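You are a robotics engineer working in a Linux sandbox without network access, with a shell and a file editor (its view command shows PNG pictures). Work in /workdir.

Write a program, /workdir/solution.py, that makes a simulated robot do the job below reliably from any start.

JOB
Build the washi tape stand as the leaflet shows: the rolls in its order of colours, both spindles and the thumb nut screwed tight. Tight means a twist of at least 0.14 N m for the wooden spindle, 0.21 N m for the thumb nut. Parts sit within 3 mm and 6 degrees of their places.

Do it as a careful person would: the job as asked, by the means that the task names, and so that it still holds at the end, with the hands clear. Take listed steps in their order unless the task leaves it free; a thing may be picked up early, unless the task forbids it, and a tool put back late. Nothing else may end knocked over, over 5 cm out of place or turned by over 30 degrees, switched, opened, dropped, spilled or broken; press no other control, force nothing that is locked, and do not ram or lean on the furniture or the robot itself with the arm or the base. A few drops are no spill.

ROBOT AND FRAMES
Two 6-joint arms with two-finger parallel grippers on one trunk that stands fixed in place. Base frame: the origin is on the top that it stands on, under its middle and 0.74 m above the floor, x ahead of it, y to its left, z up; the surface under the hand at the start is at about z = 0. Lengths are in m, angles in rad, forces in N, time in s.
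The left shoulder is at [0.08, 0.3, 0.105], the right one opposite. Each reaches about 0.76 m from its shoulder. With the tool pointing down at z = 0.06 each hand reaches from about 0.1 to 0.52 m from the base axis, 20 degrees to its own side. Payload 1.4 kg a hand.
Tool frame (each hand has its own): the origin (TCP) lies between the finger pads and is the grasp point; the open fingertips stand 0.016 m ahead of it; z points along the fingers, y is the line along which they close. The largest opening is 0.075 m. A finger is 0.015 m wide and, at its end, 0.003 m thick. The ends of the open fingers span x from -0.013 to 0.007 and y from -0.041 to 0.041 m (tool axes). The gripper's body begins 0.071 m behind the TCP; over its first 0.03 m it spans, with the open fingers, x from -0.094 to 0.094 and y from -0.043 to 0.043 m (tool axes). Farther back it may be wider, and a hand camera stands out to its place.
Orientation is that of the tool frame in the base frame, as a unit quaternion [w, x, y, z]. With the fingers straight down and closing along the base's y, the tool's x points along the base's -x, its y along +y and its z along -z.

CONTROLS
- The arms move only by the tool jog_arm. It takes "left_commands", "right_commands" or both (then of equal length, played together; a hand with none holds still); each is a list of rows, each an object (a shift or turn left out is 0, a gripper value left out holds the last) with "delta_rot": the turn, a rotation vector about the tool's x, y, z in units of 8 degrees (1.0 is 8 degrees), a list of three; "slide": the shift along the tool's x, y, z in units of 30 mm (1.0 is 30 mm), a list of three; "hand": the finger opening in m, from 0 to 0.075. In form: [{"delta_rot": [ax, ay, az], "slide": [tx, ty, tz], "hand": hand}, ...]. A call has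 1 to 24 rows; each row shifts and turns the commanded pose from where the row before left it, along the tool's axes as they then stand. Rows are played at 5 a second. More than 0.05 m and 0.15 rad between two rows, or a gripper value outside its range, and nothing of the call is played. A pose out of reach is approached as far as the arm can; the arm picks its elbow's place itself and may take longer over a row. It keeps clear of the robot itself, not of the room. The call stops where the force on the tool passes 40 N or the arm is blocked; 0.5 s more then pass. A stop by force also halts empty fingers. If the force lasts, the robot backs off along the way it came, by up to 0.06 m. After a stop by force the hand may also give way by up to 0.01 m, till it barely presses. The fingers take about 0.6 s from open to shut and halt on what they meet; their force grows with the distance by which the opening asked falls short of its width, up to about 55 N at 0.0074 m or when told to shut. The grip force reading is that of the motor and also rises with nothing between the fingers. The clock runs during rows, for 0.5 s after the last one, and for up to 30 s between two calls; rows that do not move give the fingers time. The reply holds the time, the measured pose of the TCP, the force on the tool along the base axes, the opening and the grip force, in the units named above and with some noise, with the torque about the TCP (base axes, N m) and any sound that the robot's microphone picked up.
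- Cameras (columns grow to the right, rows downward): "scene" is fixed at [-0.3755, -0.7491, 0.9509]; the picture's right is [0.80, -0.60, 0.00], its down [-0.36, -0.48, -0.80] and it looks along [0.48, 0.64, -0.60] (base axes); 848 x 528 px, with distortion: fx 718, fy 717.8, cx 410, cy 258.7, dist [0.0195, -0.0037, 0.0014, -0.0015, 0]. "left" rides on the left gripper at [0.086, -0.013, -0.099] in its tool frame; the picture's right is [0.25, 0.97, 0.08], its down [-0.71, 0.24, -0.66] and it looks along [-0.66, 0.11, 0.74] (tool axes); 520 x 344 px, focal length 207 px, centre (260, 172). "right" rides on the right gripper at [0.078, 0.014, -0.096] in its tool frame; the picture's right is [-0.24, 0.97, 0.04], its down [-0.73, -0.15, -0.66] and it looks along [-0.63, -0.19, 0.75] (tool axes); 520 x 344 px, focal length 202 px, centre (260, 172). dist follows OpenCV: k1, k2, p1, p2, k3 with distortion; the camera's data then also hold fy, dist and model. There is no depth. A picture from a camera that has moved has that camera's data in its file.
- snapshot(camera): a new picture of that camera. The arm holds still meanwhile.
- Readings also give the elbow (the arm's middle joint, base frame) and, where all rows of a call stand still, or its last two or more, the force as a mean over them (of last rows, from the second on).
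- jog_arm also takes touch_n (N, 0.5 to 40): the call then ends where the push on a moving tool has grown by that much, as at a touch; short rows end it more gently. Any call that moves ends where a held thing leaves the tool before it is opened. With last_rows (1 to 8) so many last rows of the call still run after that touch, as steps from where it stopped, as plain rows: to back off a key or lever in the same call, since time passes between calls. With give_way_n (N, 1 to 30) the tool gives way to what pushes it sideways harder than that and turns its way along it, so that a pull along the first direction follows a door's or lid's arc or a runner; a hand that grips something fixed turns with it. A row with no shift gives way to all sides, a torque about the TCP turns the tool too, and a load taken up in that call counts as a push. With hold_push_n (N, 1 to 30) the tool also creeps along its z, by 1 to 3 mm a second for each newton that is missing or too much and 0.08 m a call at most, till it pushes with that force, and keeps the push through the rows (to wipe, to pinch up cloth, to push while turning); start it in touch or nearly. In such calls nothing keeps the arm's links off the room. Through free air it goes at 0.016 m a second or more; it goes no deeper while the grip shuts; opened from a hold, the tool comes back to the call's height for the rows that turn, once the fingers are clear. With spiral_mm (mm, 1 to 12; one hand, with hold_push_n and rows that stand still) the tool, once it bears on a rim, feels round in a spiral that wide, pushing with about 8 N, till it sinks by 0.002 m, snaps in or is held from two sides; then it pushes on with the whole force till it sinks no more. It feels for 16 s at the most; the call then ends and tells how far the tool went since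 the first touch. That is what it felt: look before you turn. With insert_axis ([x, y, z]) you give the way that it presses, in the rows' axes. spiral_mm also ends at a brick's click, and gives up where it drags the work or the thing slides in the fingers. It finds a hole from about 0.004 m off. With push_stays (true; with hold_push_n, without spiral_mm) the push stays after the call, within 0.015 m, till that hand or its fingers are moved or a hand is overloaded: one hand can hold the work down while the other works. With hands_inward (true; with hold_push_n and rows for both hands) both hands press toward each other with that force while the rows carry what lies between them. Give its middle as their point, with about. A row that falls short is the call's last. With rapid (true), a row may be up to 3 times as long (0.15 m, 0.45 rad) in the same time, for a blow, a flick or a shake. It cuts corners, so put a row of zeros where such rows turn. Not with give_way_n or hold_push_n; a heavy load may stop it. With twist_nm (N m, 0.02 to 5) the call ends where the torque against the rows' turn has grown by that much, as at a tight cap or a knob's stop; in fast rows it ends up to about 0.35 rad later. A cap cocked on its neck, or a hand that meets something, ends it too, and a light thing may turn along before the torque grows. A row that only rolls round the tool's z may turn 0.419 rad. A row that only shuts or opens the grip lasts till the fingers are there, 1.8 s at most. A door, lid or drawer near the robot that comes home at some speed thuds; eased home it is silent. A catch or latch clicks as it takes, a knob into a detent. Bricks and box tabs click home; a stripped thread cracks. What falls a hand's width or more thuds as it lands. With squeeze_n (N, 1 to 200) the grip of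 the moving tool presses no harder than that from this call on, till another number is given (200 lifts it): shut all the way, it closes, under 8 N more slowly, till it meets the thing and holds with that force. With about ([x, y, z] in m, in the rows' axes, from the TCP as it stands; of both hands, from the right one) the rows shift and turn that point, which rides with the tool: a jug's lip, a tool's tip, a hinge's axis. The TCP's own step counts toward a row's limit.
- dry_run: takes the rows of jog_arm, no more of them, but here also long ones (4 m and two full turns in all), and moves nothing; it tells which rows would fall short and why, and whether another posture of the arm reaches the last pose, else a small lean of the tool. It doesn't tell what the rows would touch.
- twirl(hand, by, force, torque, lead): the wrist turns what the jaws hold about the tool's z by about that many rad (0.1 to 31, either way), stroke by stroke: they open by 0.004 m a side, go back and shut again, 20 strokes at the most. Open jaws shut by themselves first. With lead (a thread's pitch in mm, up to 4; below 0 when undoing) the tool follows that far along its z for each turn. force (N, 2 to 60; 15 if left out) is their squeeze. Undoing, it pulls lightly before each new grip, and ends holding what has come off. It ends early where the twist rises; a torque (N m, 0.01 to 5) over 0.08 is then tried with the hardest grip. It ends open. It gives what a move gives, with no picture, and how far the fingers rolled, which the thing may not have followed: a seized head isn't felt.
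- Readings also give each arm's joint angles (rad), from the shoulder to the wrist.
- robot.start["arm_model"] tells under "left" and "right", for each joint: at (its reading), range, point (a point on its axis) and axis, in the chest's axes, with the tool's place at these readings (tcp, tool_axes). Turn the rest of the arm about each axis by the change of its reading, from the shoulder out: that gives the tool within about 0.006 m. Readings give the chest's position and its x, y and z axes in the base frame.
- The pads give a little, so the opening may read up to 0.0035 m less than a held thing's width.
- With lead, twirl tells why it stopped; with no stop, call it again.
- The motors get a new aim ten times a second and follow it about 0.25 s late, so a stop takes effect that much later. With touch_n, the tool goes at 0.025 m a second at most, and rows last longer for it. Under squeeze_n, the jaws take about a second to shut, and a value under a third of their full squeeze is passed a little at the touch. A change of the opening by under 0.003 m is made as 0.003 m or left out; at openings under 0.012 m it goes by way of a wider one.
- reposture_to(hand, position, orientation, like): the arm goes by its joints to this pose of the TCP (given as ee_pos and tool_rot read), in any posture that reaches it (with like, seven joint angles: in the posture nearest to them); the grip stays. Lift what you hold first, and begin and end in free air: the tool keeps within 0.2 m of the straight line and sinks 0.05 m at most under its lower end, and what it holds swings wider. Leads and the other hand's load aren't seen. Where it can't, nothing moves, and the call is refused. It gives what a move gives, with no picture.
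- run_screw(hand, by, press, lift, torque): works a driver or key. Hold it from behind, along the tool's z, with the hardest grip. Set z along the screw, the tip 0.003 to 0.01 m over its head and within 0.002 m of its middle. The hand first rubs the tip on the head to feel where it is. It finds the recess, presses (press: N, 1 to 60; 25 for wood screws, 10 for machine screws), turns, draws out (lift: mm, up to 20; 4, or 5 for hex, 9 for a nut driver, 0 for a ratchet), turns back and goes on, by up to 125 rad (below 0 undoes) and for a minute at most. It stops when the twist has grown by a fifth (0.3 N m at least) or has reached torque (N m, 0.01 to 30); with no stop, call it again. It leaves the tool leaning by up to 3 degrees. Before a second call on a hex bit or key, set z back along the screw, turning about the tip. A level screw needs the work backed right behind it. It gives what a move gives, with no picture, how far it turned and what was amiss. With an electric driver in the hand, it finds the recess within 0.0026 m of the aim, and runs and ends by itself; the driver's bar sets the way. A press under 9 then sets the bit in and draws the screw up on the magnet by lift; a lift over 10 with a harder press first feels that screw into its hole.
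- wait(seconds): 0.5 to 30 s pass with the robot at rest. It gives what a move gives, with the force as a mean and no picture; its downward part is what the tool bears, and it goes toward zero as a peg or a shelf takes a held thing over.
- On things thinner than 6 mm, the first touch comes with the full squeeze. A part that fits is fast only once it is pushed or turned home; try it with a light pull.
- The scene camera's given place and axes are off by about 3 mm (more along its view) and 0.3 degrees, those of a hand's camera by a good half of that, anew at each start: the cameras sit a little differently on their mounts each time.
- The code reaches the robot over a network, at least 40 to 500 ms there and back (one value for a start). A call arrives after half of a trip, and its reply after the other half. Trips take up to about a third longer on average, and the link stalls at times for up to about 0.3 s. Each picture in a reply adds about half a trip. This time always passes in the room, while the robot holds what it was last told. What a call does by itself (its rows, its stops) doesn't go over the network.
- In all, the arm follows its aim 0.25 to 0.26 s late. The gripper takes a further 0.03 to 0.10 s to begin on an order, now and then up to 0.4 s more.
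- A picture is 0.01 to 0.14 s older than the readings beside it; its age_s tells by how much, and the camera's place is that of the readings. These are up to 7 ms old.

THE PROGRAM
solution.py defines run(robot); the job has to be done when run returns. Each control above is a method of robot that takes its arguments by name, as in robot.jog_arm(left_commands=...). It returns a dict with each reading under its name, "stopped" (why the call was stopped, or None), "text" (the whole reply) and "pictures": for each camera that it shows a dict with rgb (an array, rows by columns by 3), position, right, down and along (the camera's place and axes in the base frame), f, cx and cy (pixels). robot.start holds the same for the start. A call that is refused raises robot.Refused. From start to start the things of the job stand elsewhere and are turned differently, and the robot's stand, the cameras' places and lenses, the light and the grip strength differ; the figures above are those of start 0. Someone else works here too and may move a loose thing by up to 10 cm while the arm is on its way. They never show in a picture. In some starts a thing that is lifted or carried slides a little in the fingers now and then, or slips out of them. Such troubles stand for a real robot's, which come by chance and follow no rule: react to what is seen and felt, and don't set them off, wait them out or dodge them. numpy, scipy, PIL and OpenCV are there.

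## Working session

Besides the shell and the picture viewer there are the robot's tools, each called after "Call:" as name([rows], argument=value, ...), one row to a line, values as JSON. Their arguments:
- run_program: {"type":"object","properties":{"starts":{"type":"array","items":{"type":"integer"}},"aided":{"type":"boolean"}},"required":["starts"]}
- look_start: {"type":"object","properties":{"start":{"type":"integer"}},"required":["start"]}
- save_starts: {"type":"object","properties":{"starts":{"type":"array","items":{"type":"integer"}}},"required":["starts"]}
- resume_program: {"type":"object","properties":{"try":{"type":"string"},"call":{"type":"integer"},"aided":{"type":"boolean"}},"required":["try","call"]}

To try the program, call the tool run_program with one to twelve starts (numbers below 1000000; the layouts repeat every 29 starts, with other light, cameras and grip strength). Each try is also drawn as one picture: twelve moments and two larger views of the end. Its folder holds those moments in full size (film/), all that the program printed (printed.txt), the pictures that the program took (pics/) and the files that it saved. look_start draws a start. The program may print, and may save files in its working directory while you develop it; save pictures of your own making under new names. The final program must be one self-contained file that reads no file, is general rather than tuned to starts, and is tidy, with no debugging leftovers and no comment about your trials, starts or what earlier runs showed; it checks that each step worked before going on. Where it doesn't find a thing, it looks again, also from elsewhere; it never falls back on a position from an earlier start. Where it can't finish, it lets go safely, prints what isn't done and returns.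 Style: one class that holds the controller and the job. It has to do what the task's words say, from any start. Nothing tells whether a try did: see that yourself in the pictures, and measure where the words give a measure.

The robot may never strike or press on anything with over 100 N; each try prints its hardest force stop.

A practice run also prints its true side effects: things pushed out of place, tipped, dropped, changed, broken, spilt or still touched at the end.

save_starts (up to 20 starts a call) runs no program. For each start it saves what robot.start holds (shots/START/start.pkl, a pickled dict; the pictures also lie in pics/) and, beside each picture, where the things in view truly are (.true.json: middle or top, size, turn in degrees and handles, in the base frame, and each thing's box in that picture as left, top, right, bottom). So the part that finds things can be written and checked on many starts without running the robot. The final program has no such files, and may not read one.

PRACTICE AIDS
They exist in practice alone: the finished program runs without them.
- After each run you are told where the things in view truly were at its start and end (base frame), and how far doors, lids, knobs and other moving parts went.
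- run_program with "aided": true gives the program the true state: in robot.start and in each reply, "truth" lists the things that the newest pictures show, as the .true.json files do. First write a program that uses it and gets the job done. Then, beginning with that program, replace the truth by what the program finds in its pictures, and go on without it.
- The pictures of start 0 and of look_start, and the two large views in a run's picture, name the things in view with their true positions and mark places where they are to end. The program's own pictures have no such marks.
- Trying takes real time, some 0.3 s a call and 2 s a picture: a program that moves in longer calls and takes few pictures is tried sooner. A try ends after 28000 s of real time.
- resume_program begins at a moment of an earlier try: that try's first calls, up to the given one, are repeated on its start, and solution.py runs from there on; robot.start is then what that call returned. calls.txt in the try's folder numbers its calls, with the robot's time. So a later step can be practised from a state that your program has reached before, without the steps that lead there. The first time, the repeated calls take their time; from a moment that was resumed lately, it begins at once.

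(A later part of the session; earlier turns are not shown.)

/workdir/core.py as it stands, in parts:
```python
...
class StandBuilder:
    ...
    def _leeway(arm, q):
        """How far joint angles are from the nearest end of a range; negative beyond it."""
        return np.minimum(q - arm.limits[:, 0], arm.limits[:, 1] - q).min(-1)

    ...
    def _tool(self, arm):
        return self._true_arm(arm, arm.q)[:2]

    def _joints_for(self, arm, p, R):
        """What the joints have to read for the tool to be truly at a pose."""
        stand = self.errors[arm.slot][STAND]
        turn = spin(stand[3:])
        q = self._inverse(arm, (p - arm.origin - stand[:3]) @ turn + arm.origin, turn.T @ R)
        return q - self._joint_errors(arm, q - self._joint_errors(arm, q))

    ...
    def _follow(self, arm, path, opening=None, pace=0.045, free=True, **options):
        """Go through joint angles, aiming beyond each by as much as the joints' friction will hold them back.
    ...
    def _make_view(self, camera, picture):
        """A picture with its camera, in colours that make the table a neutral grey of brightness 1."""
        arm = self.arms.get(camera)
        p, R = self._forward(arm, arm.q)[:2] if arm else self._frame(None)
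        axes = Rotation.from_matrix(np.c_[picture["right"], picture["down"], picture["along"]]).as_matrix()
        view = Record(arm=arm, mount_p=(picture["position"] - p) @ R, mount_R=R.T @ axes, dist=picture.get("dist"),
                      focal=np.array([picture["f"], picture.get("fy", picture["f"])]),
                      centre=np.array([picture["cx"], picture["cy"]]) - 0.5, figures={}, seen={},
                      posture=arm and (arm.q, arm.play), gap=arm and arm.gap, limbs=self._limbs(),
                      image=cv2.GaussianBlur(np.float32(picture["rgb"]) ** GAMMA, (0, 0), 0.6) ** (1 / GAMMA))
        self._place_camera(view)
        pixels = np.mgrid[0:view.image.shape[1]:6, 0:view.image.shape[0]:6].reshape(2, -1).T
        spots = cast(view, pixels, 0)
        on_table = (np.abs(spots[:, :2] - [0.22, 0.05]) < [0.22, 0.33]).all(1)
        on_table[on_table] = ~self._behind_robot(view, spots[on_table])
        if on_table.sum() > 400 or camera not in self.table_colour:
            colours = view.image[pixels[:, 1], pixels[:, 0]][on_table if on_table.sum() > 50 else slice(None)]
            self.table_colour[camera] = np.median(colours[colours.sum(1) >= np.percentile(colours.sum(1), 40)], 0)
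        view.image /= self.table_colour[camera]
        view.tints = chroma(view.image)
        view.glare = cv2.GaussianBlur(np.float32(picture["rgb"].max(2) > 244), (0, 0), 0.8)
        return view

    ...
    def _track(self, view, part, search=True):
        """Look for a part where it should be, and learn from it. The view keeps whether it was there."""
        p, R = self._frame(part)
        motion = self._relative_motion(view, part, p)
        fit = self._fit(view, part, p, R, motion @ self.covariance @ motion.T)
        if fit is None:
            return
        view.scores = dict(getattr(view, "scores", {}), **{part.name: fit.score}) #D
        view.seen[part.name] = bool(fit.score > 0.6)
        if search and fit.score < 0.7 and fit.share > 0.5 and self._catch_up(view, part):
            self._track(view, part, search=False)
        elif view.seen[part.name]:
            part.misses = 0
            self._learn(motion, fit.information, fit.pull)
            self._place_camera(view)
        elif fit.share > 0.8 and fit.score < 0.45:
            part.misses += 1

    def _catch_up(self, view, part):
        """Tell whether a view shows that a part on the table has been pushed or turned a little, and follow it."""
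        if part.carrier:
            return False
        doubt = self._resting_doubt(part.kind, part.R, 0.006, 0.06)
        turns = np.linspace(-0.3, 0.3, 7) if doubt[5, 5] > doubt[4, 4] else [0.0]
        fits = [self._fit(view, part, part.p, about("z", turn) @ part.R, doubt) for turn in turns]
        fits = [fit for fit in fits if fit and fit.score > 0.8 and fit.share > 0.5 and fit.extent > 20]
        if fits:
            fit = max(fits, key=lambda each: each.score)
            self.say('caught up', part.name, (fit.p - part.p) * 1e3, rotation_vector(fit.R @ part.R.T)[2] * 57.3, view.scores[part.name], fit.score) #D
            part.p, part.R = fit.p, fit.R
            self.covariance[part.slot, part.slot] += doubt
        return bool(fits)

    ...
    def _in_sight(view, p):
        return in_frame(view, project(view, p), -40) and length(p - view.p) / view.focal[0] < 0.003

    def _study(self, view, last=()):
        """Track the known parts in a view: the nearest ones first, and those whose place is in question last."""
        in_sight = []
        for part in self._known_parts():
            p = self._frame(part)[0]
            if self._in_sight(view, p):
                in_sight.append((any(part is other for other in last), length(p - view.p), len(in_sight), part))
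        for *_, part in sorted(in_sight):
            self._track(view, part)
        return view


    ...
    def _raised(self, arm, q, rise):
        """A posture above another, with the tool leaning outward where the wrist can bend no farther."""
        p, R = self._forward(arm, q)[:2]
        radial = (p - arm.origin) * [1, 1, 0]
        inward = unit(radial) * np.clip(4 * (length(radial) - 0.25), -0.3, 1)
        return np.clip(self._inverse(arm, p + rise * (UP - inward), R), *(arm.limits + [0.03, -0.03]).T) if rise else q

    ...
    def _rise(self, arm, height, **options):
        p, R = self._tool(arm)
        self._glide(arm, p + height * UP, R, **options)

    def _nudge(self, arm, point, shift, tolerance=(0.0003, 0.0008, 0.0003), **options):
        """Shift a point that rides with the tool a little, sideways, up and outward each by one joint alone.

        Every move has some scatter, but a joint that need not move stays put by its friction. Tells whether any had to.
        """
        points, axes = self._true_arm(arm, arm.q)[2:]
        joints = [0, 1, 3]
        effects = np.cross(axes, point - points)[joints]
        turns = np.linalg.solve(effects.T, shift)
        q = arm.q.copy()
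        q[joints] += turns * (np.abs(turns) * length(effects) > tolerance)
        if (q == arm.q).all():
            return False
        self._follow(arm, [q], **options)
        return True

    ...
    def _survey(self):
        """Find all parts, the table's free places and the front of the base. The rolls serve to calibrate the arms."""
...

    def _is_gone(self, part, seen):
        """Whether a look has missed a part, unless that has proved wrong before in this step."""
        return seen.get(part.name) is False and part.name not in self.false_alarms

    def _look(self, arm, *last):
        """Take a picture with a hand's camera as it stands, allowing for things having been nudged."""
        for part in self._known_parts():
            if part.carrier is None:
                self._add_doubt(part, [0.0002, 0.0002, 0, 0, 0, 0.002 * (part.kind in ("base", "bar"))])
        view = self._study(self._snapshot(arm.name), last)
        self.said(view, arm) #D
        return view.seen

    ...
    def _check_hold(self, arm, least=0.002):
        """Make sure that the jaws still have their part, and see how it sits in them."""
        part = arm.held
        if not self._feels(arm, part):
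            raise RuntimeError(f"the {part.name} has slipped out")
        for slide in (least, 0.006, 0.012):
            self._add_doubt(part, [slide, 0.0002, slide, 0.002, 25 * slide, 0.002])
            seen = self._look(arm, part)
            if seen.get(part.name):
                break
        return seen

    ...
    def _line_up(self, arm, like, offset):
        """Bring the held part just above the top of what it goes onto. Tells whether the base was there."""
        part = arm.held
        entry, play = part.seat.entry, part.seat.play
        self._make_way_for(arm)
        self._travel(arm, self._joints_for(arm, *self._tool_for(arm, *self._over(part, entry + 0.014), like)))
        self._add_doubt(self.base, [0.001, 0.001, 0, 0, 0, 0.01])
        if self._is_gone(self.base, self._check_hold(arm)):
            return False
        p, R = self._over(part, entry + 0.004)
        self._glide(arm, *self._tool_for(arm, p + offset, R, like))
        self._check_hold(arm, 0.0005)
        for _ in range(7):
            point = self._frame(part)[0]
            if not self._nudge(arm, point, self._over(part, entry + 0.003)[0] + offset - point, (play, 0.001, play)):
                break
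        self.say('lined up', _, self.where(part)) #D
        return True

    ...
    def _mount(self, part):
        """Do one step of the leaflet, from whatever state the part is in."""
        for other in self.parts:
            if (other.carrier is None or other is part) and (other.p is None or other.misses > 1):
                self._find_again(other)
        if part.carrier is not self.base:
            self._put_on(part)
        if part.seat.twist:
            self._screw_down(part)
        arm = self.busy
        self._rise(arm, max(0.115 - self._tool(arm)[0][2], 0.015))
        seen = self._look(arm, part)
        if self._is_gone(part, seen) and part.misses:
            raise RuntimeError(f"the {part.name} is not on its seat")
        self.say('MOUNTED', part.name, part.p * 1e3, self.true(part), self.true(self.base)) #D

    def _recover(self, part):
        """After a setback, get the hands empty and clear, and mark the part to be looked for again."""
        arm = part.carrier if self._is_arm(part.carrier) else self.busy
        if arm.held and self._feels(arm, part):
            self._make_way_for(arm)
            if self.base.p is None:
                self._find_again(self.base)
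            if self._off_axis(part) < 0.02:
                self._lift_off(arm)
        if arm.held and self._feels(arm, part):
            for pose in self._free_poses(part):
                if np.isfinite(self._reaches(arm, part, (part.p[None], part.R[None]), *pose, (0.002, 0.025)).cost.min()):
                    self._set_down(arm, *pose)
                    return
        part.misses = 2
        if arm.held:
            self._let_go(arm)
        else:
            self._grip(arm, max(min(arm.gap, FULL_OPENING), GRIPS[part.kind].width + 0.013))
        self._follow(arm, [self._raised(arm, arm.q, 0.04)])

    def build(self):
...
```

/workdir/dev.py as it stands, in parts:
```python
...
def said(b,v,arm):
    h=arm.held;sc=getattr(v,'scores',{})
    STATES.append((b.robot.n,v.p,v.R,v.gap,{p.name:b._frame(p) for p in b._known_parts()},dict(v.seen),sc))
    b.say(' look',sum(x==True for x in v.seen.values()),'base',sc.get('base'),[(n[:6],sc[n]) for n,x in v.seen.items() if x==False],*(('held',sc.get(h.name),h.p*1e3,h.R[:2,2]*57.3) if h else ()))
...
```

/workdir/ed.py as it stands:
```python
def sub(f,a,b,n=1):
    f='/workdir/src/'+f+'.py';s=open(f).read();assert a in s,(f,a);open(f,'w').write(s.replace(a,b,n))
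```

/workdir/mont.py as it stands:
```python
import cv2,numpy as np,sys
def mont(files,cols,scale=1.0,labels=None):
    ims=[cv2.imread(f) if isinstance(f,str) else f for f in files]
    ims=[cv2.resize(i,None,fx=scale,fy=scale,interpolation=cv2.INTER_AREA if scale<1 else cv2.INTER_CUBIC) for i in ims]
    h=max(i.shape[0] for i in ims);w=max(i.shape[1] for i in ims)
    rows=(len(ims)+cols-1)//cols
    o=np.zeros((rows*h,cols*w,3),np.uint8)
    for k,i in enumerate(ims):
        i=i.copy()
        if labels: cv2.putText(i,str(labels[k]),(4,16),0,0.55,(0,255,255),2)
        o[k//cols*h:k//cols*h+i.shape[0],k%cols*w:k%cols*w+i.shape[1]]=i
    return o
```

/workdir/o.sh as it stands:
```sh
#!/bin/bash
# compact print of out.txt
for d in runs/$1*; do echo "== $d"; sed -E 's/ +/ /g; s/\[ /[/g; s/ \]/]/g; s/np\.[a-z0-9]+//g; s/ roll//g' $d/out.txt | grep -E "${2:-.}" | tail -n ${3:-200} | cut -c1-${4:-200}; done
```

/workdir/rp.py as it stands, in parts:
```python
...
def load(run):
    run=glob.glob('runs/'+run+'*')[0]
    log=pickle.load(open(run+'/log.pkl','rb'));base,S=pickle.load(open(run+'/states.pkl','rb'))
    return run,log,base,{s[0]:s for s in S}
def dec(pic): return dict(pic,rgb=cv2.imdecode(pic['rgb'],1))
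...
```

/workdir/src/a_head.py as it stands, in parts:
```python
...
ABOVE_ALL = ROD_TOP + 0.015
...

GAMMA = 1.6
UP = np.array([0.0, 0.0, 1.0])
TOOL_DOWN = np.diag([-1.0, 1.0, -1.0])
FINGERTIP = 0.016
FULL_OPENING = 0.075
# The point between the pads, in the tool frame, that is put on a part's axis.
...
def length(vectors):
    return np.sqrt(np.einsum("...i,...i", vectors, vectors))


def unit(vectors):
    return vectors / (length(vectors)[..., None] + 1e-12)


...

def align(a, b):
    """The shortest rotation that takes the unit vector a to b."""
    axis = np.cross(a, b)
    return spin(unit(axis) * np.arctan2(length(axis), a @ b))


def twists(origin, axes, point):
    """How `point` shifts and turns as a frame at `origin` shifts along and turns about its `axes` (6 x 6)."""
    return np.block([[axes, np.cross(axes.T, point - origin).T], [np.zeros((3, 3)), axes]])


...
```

```bash
cd /workdir && export OMP_NUM_THREADS=1 OPENBLAS_NUM_THREADS=1; python3 - <<'EOF'
from ed import sub
sub('h_mount','''        if not self.bare.any(): #D
            self._survey()
''','''        self._survey()
''')
sub('f_survey','''        views = []
        for needed in''','''        if self.bare.any(): return #D
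        views = []
        for needed in''')
EOF
python3 build.py; ./o.sh 019_start131 '^#([0-9]|[0-8][0-9]) ' 40 150;  ./o.sh 019_start133 'find' 20 100; python3 ov.py '019_start131:59,61' 2 0.7
```

```text
unused own in _relative_motion
unused margin in _travel
unused self in _tool_for
unused setback in build
unused name align
unused name StandBuilder
unused name build
== runs/019_start131
#28 53s find base 13 2.22 [350.6 360.3 0.0] [0.00 0.00 1.00]
#28 53s find blue 13 0.26 [100.5 424.3 0.0] [0.00 0.00 1.00]
#28 53s find keeper bar 13 1.47 [369.6 602.3 -0.0] [-0.00 -0.00 1.00]
#28 53s find left spindle 13 1.72 [451.4 117.8 14.0] [0.09 -1.00 0.00]
#28 53s find right spindle 13 1.46 [480.5 356.4 14.0] [-0.79 -0.62 -0.00]
#28 53s find brass tube 13 1.85 [259.5 293.9 -0.0] [0.00 -0.00 1.00]
#28 53s find thumb nut 13 1.40 [214.2 166.4 0.0] [0.00 -0.00 1.00]
#56 131s caught up left spindle [-7.3 -3.0 -0.0] 3.24 0.63 0.83
#56 131s label 6.56 -112.34
#56 131s == STEP left spindle
#56 131s plan left spindle right cost 7.10 0.91 2.17 tilt 45.00 via ([0.14 0.10 0.00] 1.00)
#57 141s tight route -23.81
#59 148s look 10 base 0.87 ((yellow 0.50) (purple 0.00))
#61 150s look 6 base 0.96 ((orange 0.55) (right 0.55) (blue r 0.52) (purple 0.00) (left s 0.57))
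#61 150s SETBACK the left spindle is not where it was
#71 165s caught up left spindle [-20.7 -3.0 -0.0] -10.02 0.49 0.94
#71 165s find purple 4 0 [445.6 556.5 0.0] [-0.00 -0.00 1.00]
#81 184s caught up left spindle [-11.7 -0.2 -0.0] 7.70 0.70 0.83
#84 194s caught up left spindle [13.6 0.7 0.0] -9.86 0.58 0.97
== runs/019_start133
#28 48s find base 13 1.23 [312.7 230.6 0.0] [0.00 0.00 1.00]
#28 48s find teal 13 0.51 [143.5 459.5 0.0] [0.00 -0.00 1.00]
#28 48s find orange 13 0.58 [265.0 14.3 0.0] [-0.00 -0.00 1.00]
#28 48s find keeper bar 13 1.73 [212.8 307.9 0.0] [0.00 0.00 1.00]
#28 48s find left spindle 13 0.99 [447.4 336.4 14.0] [-1.00 0.10 0.00]
#28 48s find right spindle 13 0.60 [446.1 275.6 14.0] [-1.00 -0.04 -0.00]
#28 48s find brass tube 13 1.73 [137.8 147.1 -0.0] [-0.00 -0.00 1.00]
#28 48s find thumb nut 13 1.27 [427.0 160.6 0.0] [-0.00 -0.00 1.00]
```

View /workdir/tmp/m1.jpg

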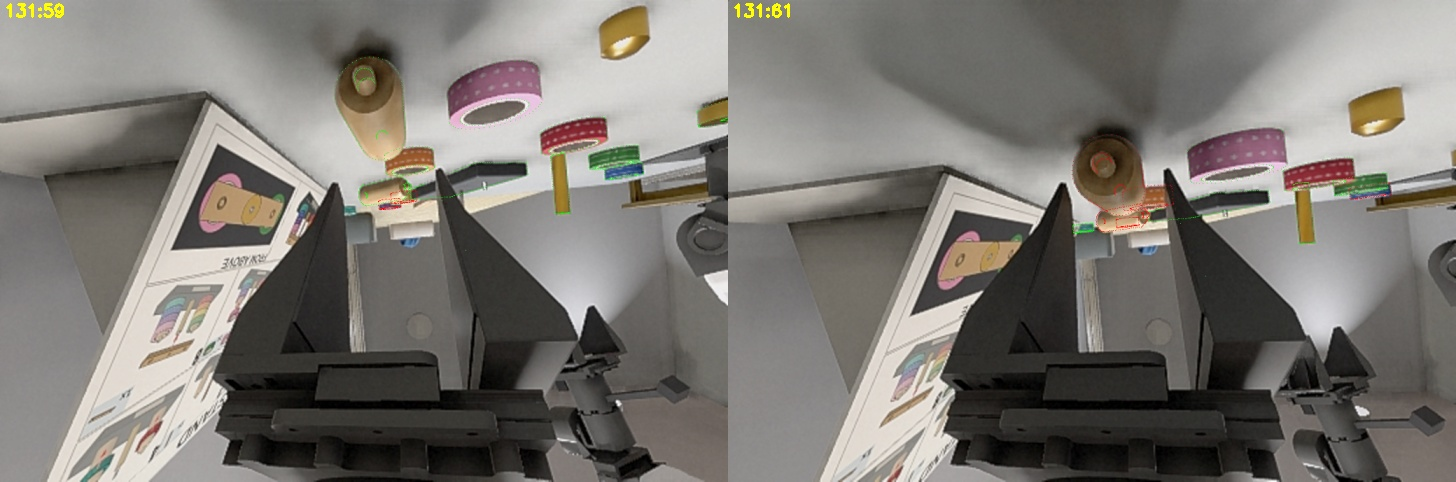

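```bash
cd /workdir && export OMP_NUM_THREADS=1 OPENBLAS_NUM_THREADS=1; cat > mv.py <<'EOF'
"""true movements of things over a run: mv.py run [key]"""
import pickle,sys,glob,numpy as np
for run in sorted(glob.glob('runs/'+sys.argv[1]+'*')):
    log=pickle.load(open(run+'/log.pkl','rb'));base=pickle.load(open(run+'/states.pkl','rb'))[0];seen={};o=[]
    for n,(_,_,r) in enumerate(log):
        for t in r.get('truth') or []:
            if sys.argv[2] not in t['name']: continue
            c=np.array(t['centre'])*1e3;L=seen.setdefault(t['name'],[])
            if all(np.abs(c-x).max()>1.5 for x in L): L.append(c);o.append('#%d %s %d/%d'%(n+base,c.round().astype(int).tolist(),t['yaw'],t['tilt']))
    print(run[-3:],' '.join(o[:int(sys.argv[3]) if len(sys.argv)>3 else 12]))
EOF
python3 mv.py 019_start131 spindle; python3 mv.py 019_start131 'pink dotty'; sed -n 54,100p runs/019_start131/calls.txt | awk '{printf "%s%s ",$1,substr($4,1,1)}'; python3 - <<'EOF'
from rp import *
run,log,base,S=load('019_start131')
ns=[n for n in (56,71,81,84) if log[n][0]=='snapshot']
cv2.imwrite('tmp/m1.jpg',mont([cv2.resize(dec(list(log[n][2]['pictures'].values())[0])['rgb'][...,::-1],(520,344)) for n in ns],4,0.75,list(map(str,ns))))
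EOF
```

```text
131 #0 [454, 78, 13] -86/90 #0 [451, 329, 13] -141/90 #63 [427, 77, 13] 180/90 #109 [426, 76, 39] 179/89 #110 [237, 85, 60] -95/2 #112 [237, 85, 39] -95/0 #113 [237, 86, 35] -95/1 #128 [238, 86, 69] -94/0 #129 [368, 404, 78] 64/1 #131 [369, 402, 66] 64/1
131 #0 [393, 95, 6] 164/0 #109 [391, 95, 6] 165/0
54s 55j 56s 57j 58j 59s 60j 61s 62j 63j 64j 65s 66j 67s 68j 69s 70j 71s 72j 73s 74j 75s 76j 77s 78j 79s 80j 81s 82j 83j 84s 85j 86s 87j 88s 89j 90s 91j 92s 93j 94s 95j 96s 97j 98s 99j 100j 
```

View /workdir/tmp/m1.jpg

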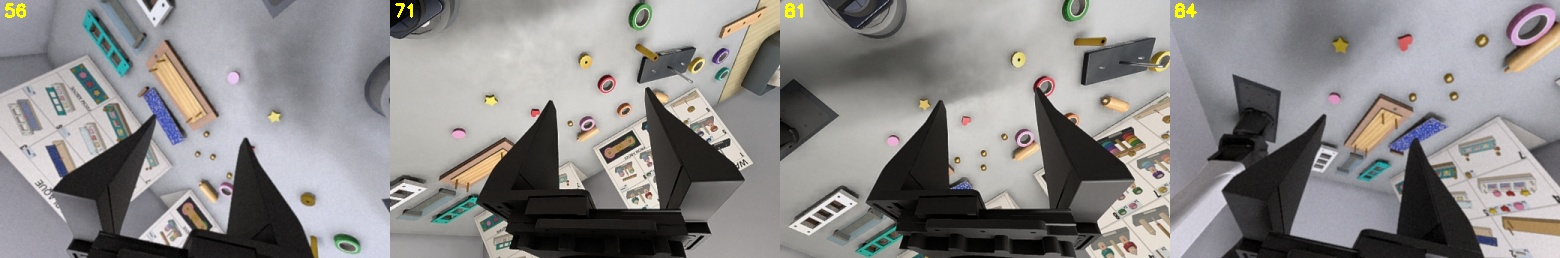

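```bash
cd /workdir && export OMP_NUM_THREADS=1 OPENBLAS_NUM_THREADS=1; python3 - <<'EOF'
from ed import sub
sub('h_mount','''        self._follow(arm, [self._raised(arm, arm.q, 0.04)])
''','''        self._withdraw(arm)
''')
sub('h_mount','''        self._rise(arm, max(0.115 - self._tool(arm)[0][2], 0.015))
''','''        self._withdraw(arm)
''')
sub('e_move','''    def _nudge(''','''    def _withdraw(self, arm):
        """Take a hand straight up from among the things, as far as the arm can."""
        p, R = self._tool(arm)
        heights = np.linspace(0, max(ABOVE_ALL + 0.005 - p[2], 0.01), 8)[1:]
        in_reach = self._leeway(arm, self._joints_for(arm, p + np.outer(heights, UP), R)) > -0.15
        if in_reach.any():
            self._rise(arm, heights[in_reach].max())

    def _nudge(''')
sub('c_see','''        view.scores = dict(getattr(view, "scores", {}), **{part.name: fit.score}) #D
        view.seen[part.name] = bool(fit.score > 0.6)
        if search and fit.score < 0.7 and fit.share > 0.5 and self._catch_up(view, part):
            self._track(view, part, search=False)
        elif view.seen[part.name]:''','''        view.scores[part.name] = fit.score
        if search and fit.score < MATCH and fit.share > 0.5 and self._catch_up(view, part):
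            self._track(view, part, search=False)
        elif fit.score >= MATCH:''')
sub('c_see','elif fit.share > 0.8 and fit.score < 0.45:','elif fit.score < MISMATCH and fit.share > 0.8 and unit(view.p - p)[2] > 0.35:')
sub('c_see','The view keeps whether it was there.','The view keeps how well it matched.')
sub('c_see','figures={}, seen={}','figures={}, scores={}')
sub('c_see','fit.extent > 20]','fit.extent > 35]')
sub('c_see','''            if self._in_sight(view, p):
                in_sight''','''            if self._in_sight(view, p) and (length(view.p - p) < 0.3 or unit(view.p - p)[2] > 0.2):
                in_sight''')
sub('a_head','GAMMA = 1.6\n','''GAMMA = 1.6
# The shares of a part's outline that have to lie on edges for it to count as seen, and below which it counts as missed.
MATCH, MISMATCH = 0.6, 0.45

''')
sub('f_survey','''    def _is_gone(self, part, seen):''','''    def _is_gone(self, part, scores, needed=MISMATCH):''')
sub('f_survey','seen.get(part.name) is False and','scores.get(part.name, 1) < needed and')
sub('f_survey','return view.seen','return view.scores')
sub('g_carry','''            seen = self._look(arm, part)
            if seen.get(part.name):
                break
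        return seen''','''            scores = self._look(arm, part)
            if scores.get(part.name, 1) >= MATCH:
                break
        return scores''')
sub('h_mount','self._is_gone(self.base, self._check_hold(arm))','self._is_gone(self.base, self._check_hold(arm), MATCH)')
sub('h_mount','''        seen = self._look(arm, part)
        if self._is_gone(part, seen) and part.misses:''','''        if self._is_gone(part, self._look(arm, part)) and part.misses:''')
s=open('/workdir/src/a_head.py').read()
a=s.index('def align');b=s.index('def twists');open('/workdir/src/a_head.py','w').write(s[:a]+s[b:])
s=open('/workdir/dev.py').read()
s=s.replace("h=arm.held;sc=getattr(v,'scores',{})","h=arm.held;sc=v.scores;v.seen={k:bool(x>=MATCH) for k,x in sc.items()}")
open('/workdir/dev.py','w').write(s)
EOF
python3 build.py; grep -n "\.seen" src/*.py
```

```text
unused own in _relative_motion
unused margin in _travel
unused self in _tool_for
unused setback in build
unused name StandBuilder
unused name build
```

Call:
run_program(starts=[125,138,133,131], aided=true)

```text
start 125: the program ran to its end; ended at 957 s after 640 calls; force stops 0; side effects: none; picture: runs/020_start125/film.png
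truly, at the start (base frame, m): iron stand base middle [0.393, 0.187, 0.043], turned -66.0 degrees; brass tube middle [0.246, 0.088, 0.025], turned -102.0 degrees; red dotty washi roll middle [0.456, 0.012, 0.0], turned 22.0 degrees; orange dotty washi roll middle [0.194, 0.207, 0.0], turned 148.0 degrees; yellow dotty washi roll middle [0.368, 0.021, 0.0], turned 172.0 degrees; green dotty washi roll middle [0.419, -0.103, 0.0], turned -175.0 degrees; teal dotty washi roll middle [0.302, 0.361, 0.0], turned -67.0 degrees; blue dotty washi roll middle [0.166, 0.314, 0.0], turned 92.0 degrees; purple dotty washi roll middle [0.488, 0.349, 0.0], turned 37.0 degrees; pink dotty washi roll middle [0.196, 0.459, 0.0], turned -144.0 degrees; keeper bar middle [0.447, 0.416, -0.003], turned 169.0 degrees; wooden spindle middle [0.157, 0.397, 0.006], turned -36.0 degrees; wooden spindle middle [0.089, 0.089, 0.006], turned -82.0 degrees; thumb nut middle [0.28, 0.179, -0.001], turned 160.0 degrees; starry backing board middle [0.4, -0.335, 0.008], turned -95.0 degrees; plaque back middle [0.291, -0.325, 0.02], turned -95.0 degrees
truly, at the end (base frame, m): iron stand base middle [0.392, 0.187, 0.043], turned -66.0 degrees; brass tube middle [0.393, 0.186, 0.043], turned -124.0 degrees; red dotty washi roll middle [0.373, 0.231, 0.018], turned -23.0 degrees; orange dotty washi roll middle [0.373, 0.232, 0.033], turned -34.0 degrees; yellow dotty washi roll middle [0.374, 0.231, 0.048], turned 177.0 degrees; green dotty washi roll middle [0.373, 0.231, 0.063], turned -166.0 degrees; teal dotty washi roll middle [0.413, 0.143, 0.018], turned -140.0 degrees; blue dotty washi roll middle [0.412, 0.144, 0.033], turned -98.0 degrees; purple dotty washi roll middle [0.413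, 0.144, 0.048], turned 111.0 degrees; pink dotty washi roll middle [0.412, 0.143, 0.063], turned 135.0 degrees; keeper bar middle [0.393, 0.186, 0.08], turned 114.0 degrees; wooden spindle middle [0.412, 0.143, 0.047], turned 125.0 degrees; wooden spindle middle [0.373, 0.231, 0.047], turned 95.0 degrees; thumb nut middle [0.392, 0.187, 0.092], turned -53.0 degrees; thick spacer frame middle [0.204, -0.524, 0.011], turned -95.0 degrees; clear pane middle [0.294, -0.531, 0.008], turned -95.0 degrees

start 138: the program ran to its end; ended at 276 s after 174 calls; force stops 0; side effects: none; picture: runs/020_start138/film.png
truly, at the start (base frame, m): iron stand base middle [0.435, 0.019, 0.042], turned 177.0 degrees; brass tube middle [0.303, -0.009, 0.024], turned -123.0 degrees; red dotty washi roll middle [0.339, 0.284, -0.001], turned 145.0 degrees; orange dotty washi roll middle [0.42, 0.29, -0.001], turned -26.0 degrees; yellow dotty washi roll middle [0.457, 0.189, -0.001], turned -13.0 degrees; green dotty washi roll middle [0.247, 0.318, -0.001], turned -4.0 degrees; teal dotty washi roll middle [0.572, -0.128, -0.001], turned 167.0 degrees; blue dotty washi roll middle [0.242, -0.094, -0.001], turned -80.0 degrees; purple dotty washi roll middle [0.25, 0.196, -0.001], turned 22.0 degrees; pink dotty washi roll middle [0.379, -0.074, -0.001], turned -31.0 degrees; keeper bar middle [0.195, 0.253, -0.004], turned -1.0 degrees; wooden spindle middle [0.255, 0.068, 0.005], turned 47.0 degrees; wooden spindle middle [0.485, -0.069, 0.005], turned 1.0 degrees; thumb nut middle [0.344, 0.123, -0.002], turned 168.0 degrees; brass press cap middle [0.372, -0.311, -0.002], turned 147.0 degrees; brass press cap middle [0.442, -0.288, -0.002], turned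 92.0 degrees
truly, at the end (base frame, m): iron stand base middle [0.435, 0.018, 0.042], turned 176.0 degrees; brass tube middle [0.303, -0.009, 0.024], turned -123.0 degrees; red dotty washi roll middle [0.339, 0.284, -0.001], turned 145.0 degrees; orange dotty washi roll middle [0.42, 0.29, -0.001], turned -26.0 degrees; yellow dotty washi roll middle [0.457, 0.189, -0.001], turned -13.0 degrees; green dotty washi roll middle [0.247, 0.318, -0.001], turned -4.0 degrees; teal dotty washi roll middle [0.572, -0.128, -0.001], turned 167.0 degrees; blue dotty washi roll middle [0.242, -0.094, -0.001], turned -80.0 degrees; purple dotty washi roll middle [0.25, 0.196, -0.001], turned 22.0 degrees; pink dotty washi roll middle [0.379, -0.074, -0.001], turned -31.0 degrees; keeper bar middle [0.195, 0.253, -0.004], turned -1.0 degrees; wooden spindle middle [0.255, 0.068, 0.005], turned 47.0 degrees; wooden spindle middle [0.483, 0.015, 0.052], turned -26.0 degrees; thumb nut middle [0.344, 0.123, -0.002], turned 168.0 degrees; washi stand leaflet middle [0.632, 0.127, 0.124], turned -87.0 degrees; brass press cap middle [0.419, -0.174, -0.002], turned 127.0 degrees
in _fit
    outline = self._outline(view, part, p, R)
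  File "/workdir/core.py", line 708, in _outline
    riders = [(other.shape, p + R @ other.p, R @ other.R, 0.001) for other in self.parts if other.carrier is part]
                                ~~^~~~~~~~~
ValueError: matmul: Input operand 1 does not have enough dimensions (has 0, gufunc core with signature (n?,k),(k,m?)->(n?,m?) requires 1)

start 133: the program ran to its end; ended at 1005 s after 661 calls; force stops 0; side effects: none; picture: runs/020_start133/film.png
truly, at the start (base frame, m): iron stand base middle [0.31, 0.231, 0.044], turned -78.0 degrees; brass tube middle [0.141, 0.147, 0.026], turned -77.0 degrees; red dotty washi roll middle [0.305, 0.097, 0.001], turned -132.0 degrees; orange dotty washi roll middle [0.267, 0.017, 0.001], turned 122.0 degrees; yellow dotty washi roll middle [0.346, 0.021, 0.001], turned 42.0 degrees; green dotty washi roll middle [0.294, 0.389, 0.001], turned 121.0 degrees; blue dotty washi roll middle [0.302, 0.473, 0.001], turned -174.0 degrees; purple dotty washi roll middle [0.416, 0.458, 0.001], turned -65.0 degrees; pink dotty washi roll middle [0.411, -0.039, 0.001], turned -41.0 degrees; keeper bar middle [0.209, 0.305, -0.002], turned 73.0 degrees; wooden spindle middle [0.404, 0.341, 0.007], turned 176.0 degrees; wooden spindle middle [0.404, 0.276, 0.007], turned -176.0 degrees; thumb nut middle [0.418, 0.155, 0.0], turned -149.0 degrees; starry backing board middle [0.425, -0.298, 0.009], turned -91.0 degrees; plaque back middle [0.3, -0.302, 0.021], turned -88.0 degrees; washi stand leaflet middle [0.581, 0.24, 0.126], turned -88.0 degrees
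truly, at the end (base frame, m): iron stand base middle [0.31, 0.232, 0.044], turned -78.0 degrees; brass tube middle [0.31, 0.232, 0.044], turned -36.0 degrees; red dotty washi roll middle [0.3, 0.278, 0.019], turned -32.0 degrees; orange dotty washi roll middle [0.301, 0.279, 0.034], turned 82.0 degrees; yellow dotty washi roll middle [0.301, 0.278, 0.049], turned 129.0 degrees; green dotty washi roll middle [0.301, 0.279, 0.064], turned 147.0 degrees; teal dotty washi roll middle [0.32, 0.185, 0.019], turned -169.0 degrees; blue dotty washi roll middle [0.321, 0.185, 0.034], turned 78.0 degrees; purple dotty washi roll middle [0.32, 0.186, 0.049], turned -174.0 degrees; pink dotty washi roll middle [0.321, 0.185, 0.064], turned 5.0 degrees; keeper bar middle [0.311, 0.231, 0.081], turned -78.0 degrees; wooden spindle middle [0.3, 0.279, 0.048], turned -137.0 degrees; wooden spindle middle [0.32, 0.185, 0.048], turned 132.0 degrees; thumb nut middle [0.31, 0.232, 0.093], turned 16.0 degrees; thick spacer frame middle [0.239, -0.51, 0.012], turned -88.0 degrees; clear pane middle [0.329, -0.506, 0.009], turned -88.0 degrees

start 131: the program ran to its end; ended at 1079 s after 661 calls; force stops 0; side effects: none; picture: runs/020_start131/film.png
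truly, at the start (base frame, m): iron stand base middle [0.352, 0.358, 0.05], turned -112.0 degrees; brass tube middle [0.26, 0.29, 0.031], turned -90.0 degrees; red dotty washi roll middle [0.301, 0.19, 0.006], turned 158.0 degrees; orange dotty washi roll middle [0.428, 0.215, 0.006], turned -7.0 degrees; yellow dotty washi roll middle [0.422, 0.463, 0.006], turned -164.0 degrees; green dotty washi roll middle [0.197, 0.299, 0.006], turned 68.0 degrees; teal dotty washi roll middle [0.54, 0.586, 0.006], turned -78.0 degrees; purple dotty washi roll middle [0.446, 0.551, 0.006], turned 155.0 degrees; pink dotty washi roll middle [0.393, 0.095, 0.006], turned 164.0 degrees; keeper bar middle [0.37, 0.598, 0.004], turned -97.0 degrees; wooden spindle middle [0.454, 0.078, 0.013], turned -86.0 degrees; wooden spindle middle [0.451, 0.329, 0.013], turned -141.0 degrees; thumb nut middle [0.215, 0.163, 0.006], turned 41.0 degrees; teal front frame middle [0.425, -0.406, 0.015], turned -91.0 degrees; starry backing board middle [0.418, -0.173, 0.012], turned -93.0 degrees; clear pane middle [0.335, -0.405, 0.014], turned -91.0 degrees
truly, at the end (base frame, m): iron stand base middle [0.352, 0.357, 0.05], turned -112.0 degrees; brass tube middle [0.352, 0.358, 0.049], turned -36.0 degrees; red dotty washi roll middle [0.369, 0.402, 0.024], turned 161.0 degrees; orange dotty washi roll middle [0.369, 0.401, 0.039], turned 17.0 degrees; yellow dotty washi roll middle [0.37, 0.402, 0.054], turned 139.0 degrees; green dotty washi roll middle [0.369, 0.402, 0.069], turned 38.0 degrees; teal dotty washi roll middle [0.333, 0.313, 0.024], turned -74.0 degrees; blue dotty washi roll middle [0.334, 0.314, 0.039], turned 147.0 degrees; purple dotty washi roll middle [0.333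, 0.312, 0.054], turned 158.0 degrees; pink dotty washi roll middle [0.334, 0.314, 0.069], turned -140.0 degrees; keeper bar middle [0.352, 0.358, 0.086], turned -112.0 degrees; wooden spindle middle [0.37, 0.402, 0.054], turned 157.0 degrees; wooden spindle middle [0.334, 0.313, 0.054], turned 178.0 degrees; thumb nut middle [0.352, 0.357, 0.098], turned 169.0 degrees; clear pane middle [0.335, -0.405, 0.014], turned -91.0 degrees; teal front frame middle [0.425, -0.406, 0.015], turned -91.0 degrees
```

```bash
cd /workdir; ./o.sh 020 'SETBACK|caught|tight|TEXT| stop |find.* 4 ' 20 130 | grep -v TEXT; ./o.sh 020_start138 '^#([89][0-9]|1[0-9][0-9]) ' 60 150
```

```text
== runs/020_start125
#173 314s stop stopped in row 3 (left hand): the torque grew by the amount asked; the commanded pose is now t
#179 320s tightened [0.28 0.25 0.53]
#288 517s stop stopped in row 13 (left hand): the torque grew by the amount asked; the commanded pose is now 
#296 524s tightened [0.21 0.25 0.27 0.25 0.63]
#629 943s stop stopped in row 3 (left hand): the torque grew by the amount asked; the commanded pose is now t
#636 951s tightened [0.28 0.38 0.40 0.53]
== runs/020_start131
#64 150s caught up left spindle [-5.8 -1.1 -0.0] 1.38 0.58 0.90
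#70 164s caught up left spindle [6.1 -0.4 0.0] -1.93 0.58 0.89
#85 192s tight route -19.23
#187 388s stop stopped in row 5 (left hand): the torque grew by the amount asked; the commanded pose is now t
#192 394s tightened [0.26 0.41]
#323 637s stop stopped in row 11 (left hand): the torque grew by the amount asked; the commanded pose is now 
#334 649s tightened [0.25 0.23 0.21 0.21 0.33 0.24 0.25 0.47]
#646 1062s stop stopped in row 20 (left hand): the torque grew by the amount asked; the commanded pose is now 
#657 1073s tightened [0.11 0.19 0.31 0.35 0.36 0.26 0.43 0.47]
== runs/020_start133
#180 341s stop stopped in row 3 (left hand): the torque grew by the amount asked; the commanded pose is now t
#188 349s tightened [0.27 0.27 0.25 0.34 0.47]
#195 358s SETBACK the right spindle is not where it was
#205 372s find right spindle 4 1.41 [448.1 272.2 14.0] [-1.00 -0.05 0.00]
#308 571s stop stopped in row 3 (left hand): the torque grew by the amount asked; the commanded pose is now t
#319 581s tightened [0.11 0.20 0.17 0.22 0.21 0.23 0.27 0.44]
#516 788s SETBACK the pink is not where it was
#526 803s find pink 4 1.53 [414.6 -49.8 -0.0] [-0.00 -0.00 1.00]
#528 807s caught up pink [-13.7 -7.5 0.0] -0.00 0.07 0.80
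#644 986s stop stopped in row 9 (left hand): the torque grew by the amount asked; the commanded pose is now t
#657 1000s tightened [0.20 0.23 0.19 0.10 0.21 0.27 0.32 0.29 0.34 0.48]
== runs/020_start138
#76 143s SETBACK a pose is out of reach
#171 274s SETBACK a pose is out of reach
== runs/020_start138
#81 150s set down [139.6 72.7 1.1] [0.00 -0.01 1.00] [0.1 -1.1 0.2]
#82 151s plan left spindle left cost 6.45 0.26 5.93 tilt -21.00 via None
#85 152s look 7 base 0.89 ()
#87 153s look 6 base 0.87 ()
#89 156s seized 26.90 [15.1 0.0 54.1] [0.80 0.60 -0.20]
#92 162s look 5 base 0.97 () held 0.77 [17.3 0.6 57.5] [-20.6 -0.7]
#94 163s look 5 base 0.97 () held 0.75 [16.5 0.4 58.2] [-20.8 -0.7]
#101 170s lined up 6 ([1.2 -0.5 27.5] [0.84 -0.55])
#102 170s first ([1.7 -0.8 25.4] [0.87 -0.57]) [1.6 -2.0 4.8]
#103 175s push 3.00 22 0.00 sunk -0.80 ([-3.4 -0.1 26.2] [-1.3 0.3]) [3.9 -4.3 1.4] -0.03
#104 180s push 4.00 22 -1.31 sunk -0.77 ([-5.6 1.7 26.9] [-1.0 0.9]) [-2.4 1.0 -0.9] 0.02
#105 181s push -7.00 1 0.00 sunk -14.04 ([-8.8 2.4 40.9] [-1.3 0.6]) [-4.7 2.5 -2.1] -0.04
#107 184s look 5 base 0.99 () held 0.81 [15.7 0.6 58.5] [-20.1 -0.8]
#109 185s look 5 base 0.97 () held 0.74 [15.5 1.2 58.9] [-20.3 -0.8]
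#116 191s lined up 6 ([-1.3 1.8 33.0] [-0.87 0.02])
#117 191s first ([-3.5 3.1 26.7] [-0.70 -0.18]) [-1.8 1.8 -1.9]
#118 196s push 3.00 22 0.00 sunk 1.24 ([-7.2 5.8 25.4] [-1.1 0.3]) [3.6 -3.9 1.8] -0.02
#119 201s push 4.00 22 -1.31 sunk 0.85 ([-9.6 7.3 24.5] [-0.79 0.84]) [-3.3 3.1 -1.5] 0.04
#120 202s push -7.00 1 0.00 sunk -12.24 ([-13.4 6.6 36.8] [-1.0 0.0]) [3.4 -2.3 1.3] -0.01
#122 205s look 5 base 0.97 () held 0.80 [15.1 1.1 60.1] [-22.5 -0.9]
#124 206s look 3 base 0.54 ((base 0.54) (teal r 0.27)) held 0.70 [14.0 0.4 59.1] [-22.8 -1.0]
#131 212s lined up 6 ([1.4 -0.5 29.2] [0.83 -0.78])
#132 213s first ([-0.7 1.1 25.2] [0.79 -0.68]) [-4.5 3.3 -1.2]
#133 218s push 3.00 22 0.00 sunk -0.10 ([-5.3 1.9 25.2] [-1.3 0.3]) [3.5 -3.2 2.3] 0.00
#134 223s push 4.00 22 -1.31 sunk -0.10 ([-6.4 1.6 25.3] [-0.81 0.59]) [-1.2 1.1 -0.7] 0.05
#135 224s push -7.00 1 0.00 sunk -12.22 ([-8.8 -0.3 37.5] [-1.5 -0.0]) [-2.7 1.3 -1.9] -0.02
#137 226s look 5 base 0.89 () held 0.77 [19.7 1.9 55.9] [-21.4 -1.1]
#139 227s look 5 base 0.97 () held 0.83 [17.3 1.2 56.6] [-22.5 -1.1]
#146 233s lined up 6 ([-3.1 -0.0 34.9] [0.51 0.30])
#147 234s first ([-7.5 2.7 30.7] [0.22 0.48]) [-2.7 1.6 -0.8]
#148 239s push 3.00 22 0.00 sunk 3.75 ([-10.3 2.2 26.9] [-0.70 -0.26]) [4.5 -3.5 1.5] -0.03
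#149 244s push 4.00 22 -1.31 sunk -2.48 ([-13.0 5.3 29.4] [-1.4 1.1]) [-2.3 1.6 0.2] 0.04
#150 245s push -7.00 1 0.00 sunk -13.30 ([-17.7 5.0 42.6] [-1.6 0.3]) [1.2 0.2 -0.7] -0.07
#152 247s look 5 base 0.97 () held 0.81 [16.4 1.1 57.7] [-22.9 -1.1]
#154 248s look 5 base 0.99 () held 0.80 [16.3 1.4 58.1] [-23.3 -1.1]
#161 254s lined up 6 ([1.5 0.1 29.9] [-0.42 0.47])
#162 255s first ([0.7 0.8 26.0] [-0.34 0.55]) [-1.6 1.3 -0.4]
#163 260s push 3.00 22 0.00 sunk 3.82 ([-3.2 -3.1 22.1] [-0.58 -0.92]) [2.0 -2.5 0.8] 0.00
#164 266s push 4.00 22 -1.31 sunk 1.45 ([-2.9 1.7 20.7] [-0.57 0.94]) [-0.9 -2.0 1.0] -0.06
#165 266s push -7.00 1 0.00 sunk -0.47 ([-1.7 0.8 21.2] [0.09 -0.44]) [-2.2 2.3 -4.7] -0.02
#166 267s screw left -14.00 90.00
#168 269s look 4 base 0.97 ()
#170 273s stroke 0 1.57 z 24.86 twist 0.05 [-1.2 -0.9 0.1] (T [483.0 15.0 15.0] -26 0)
#171 274s SETBACK a pose is out of reach
```

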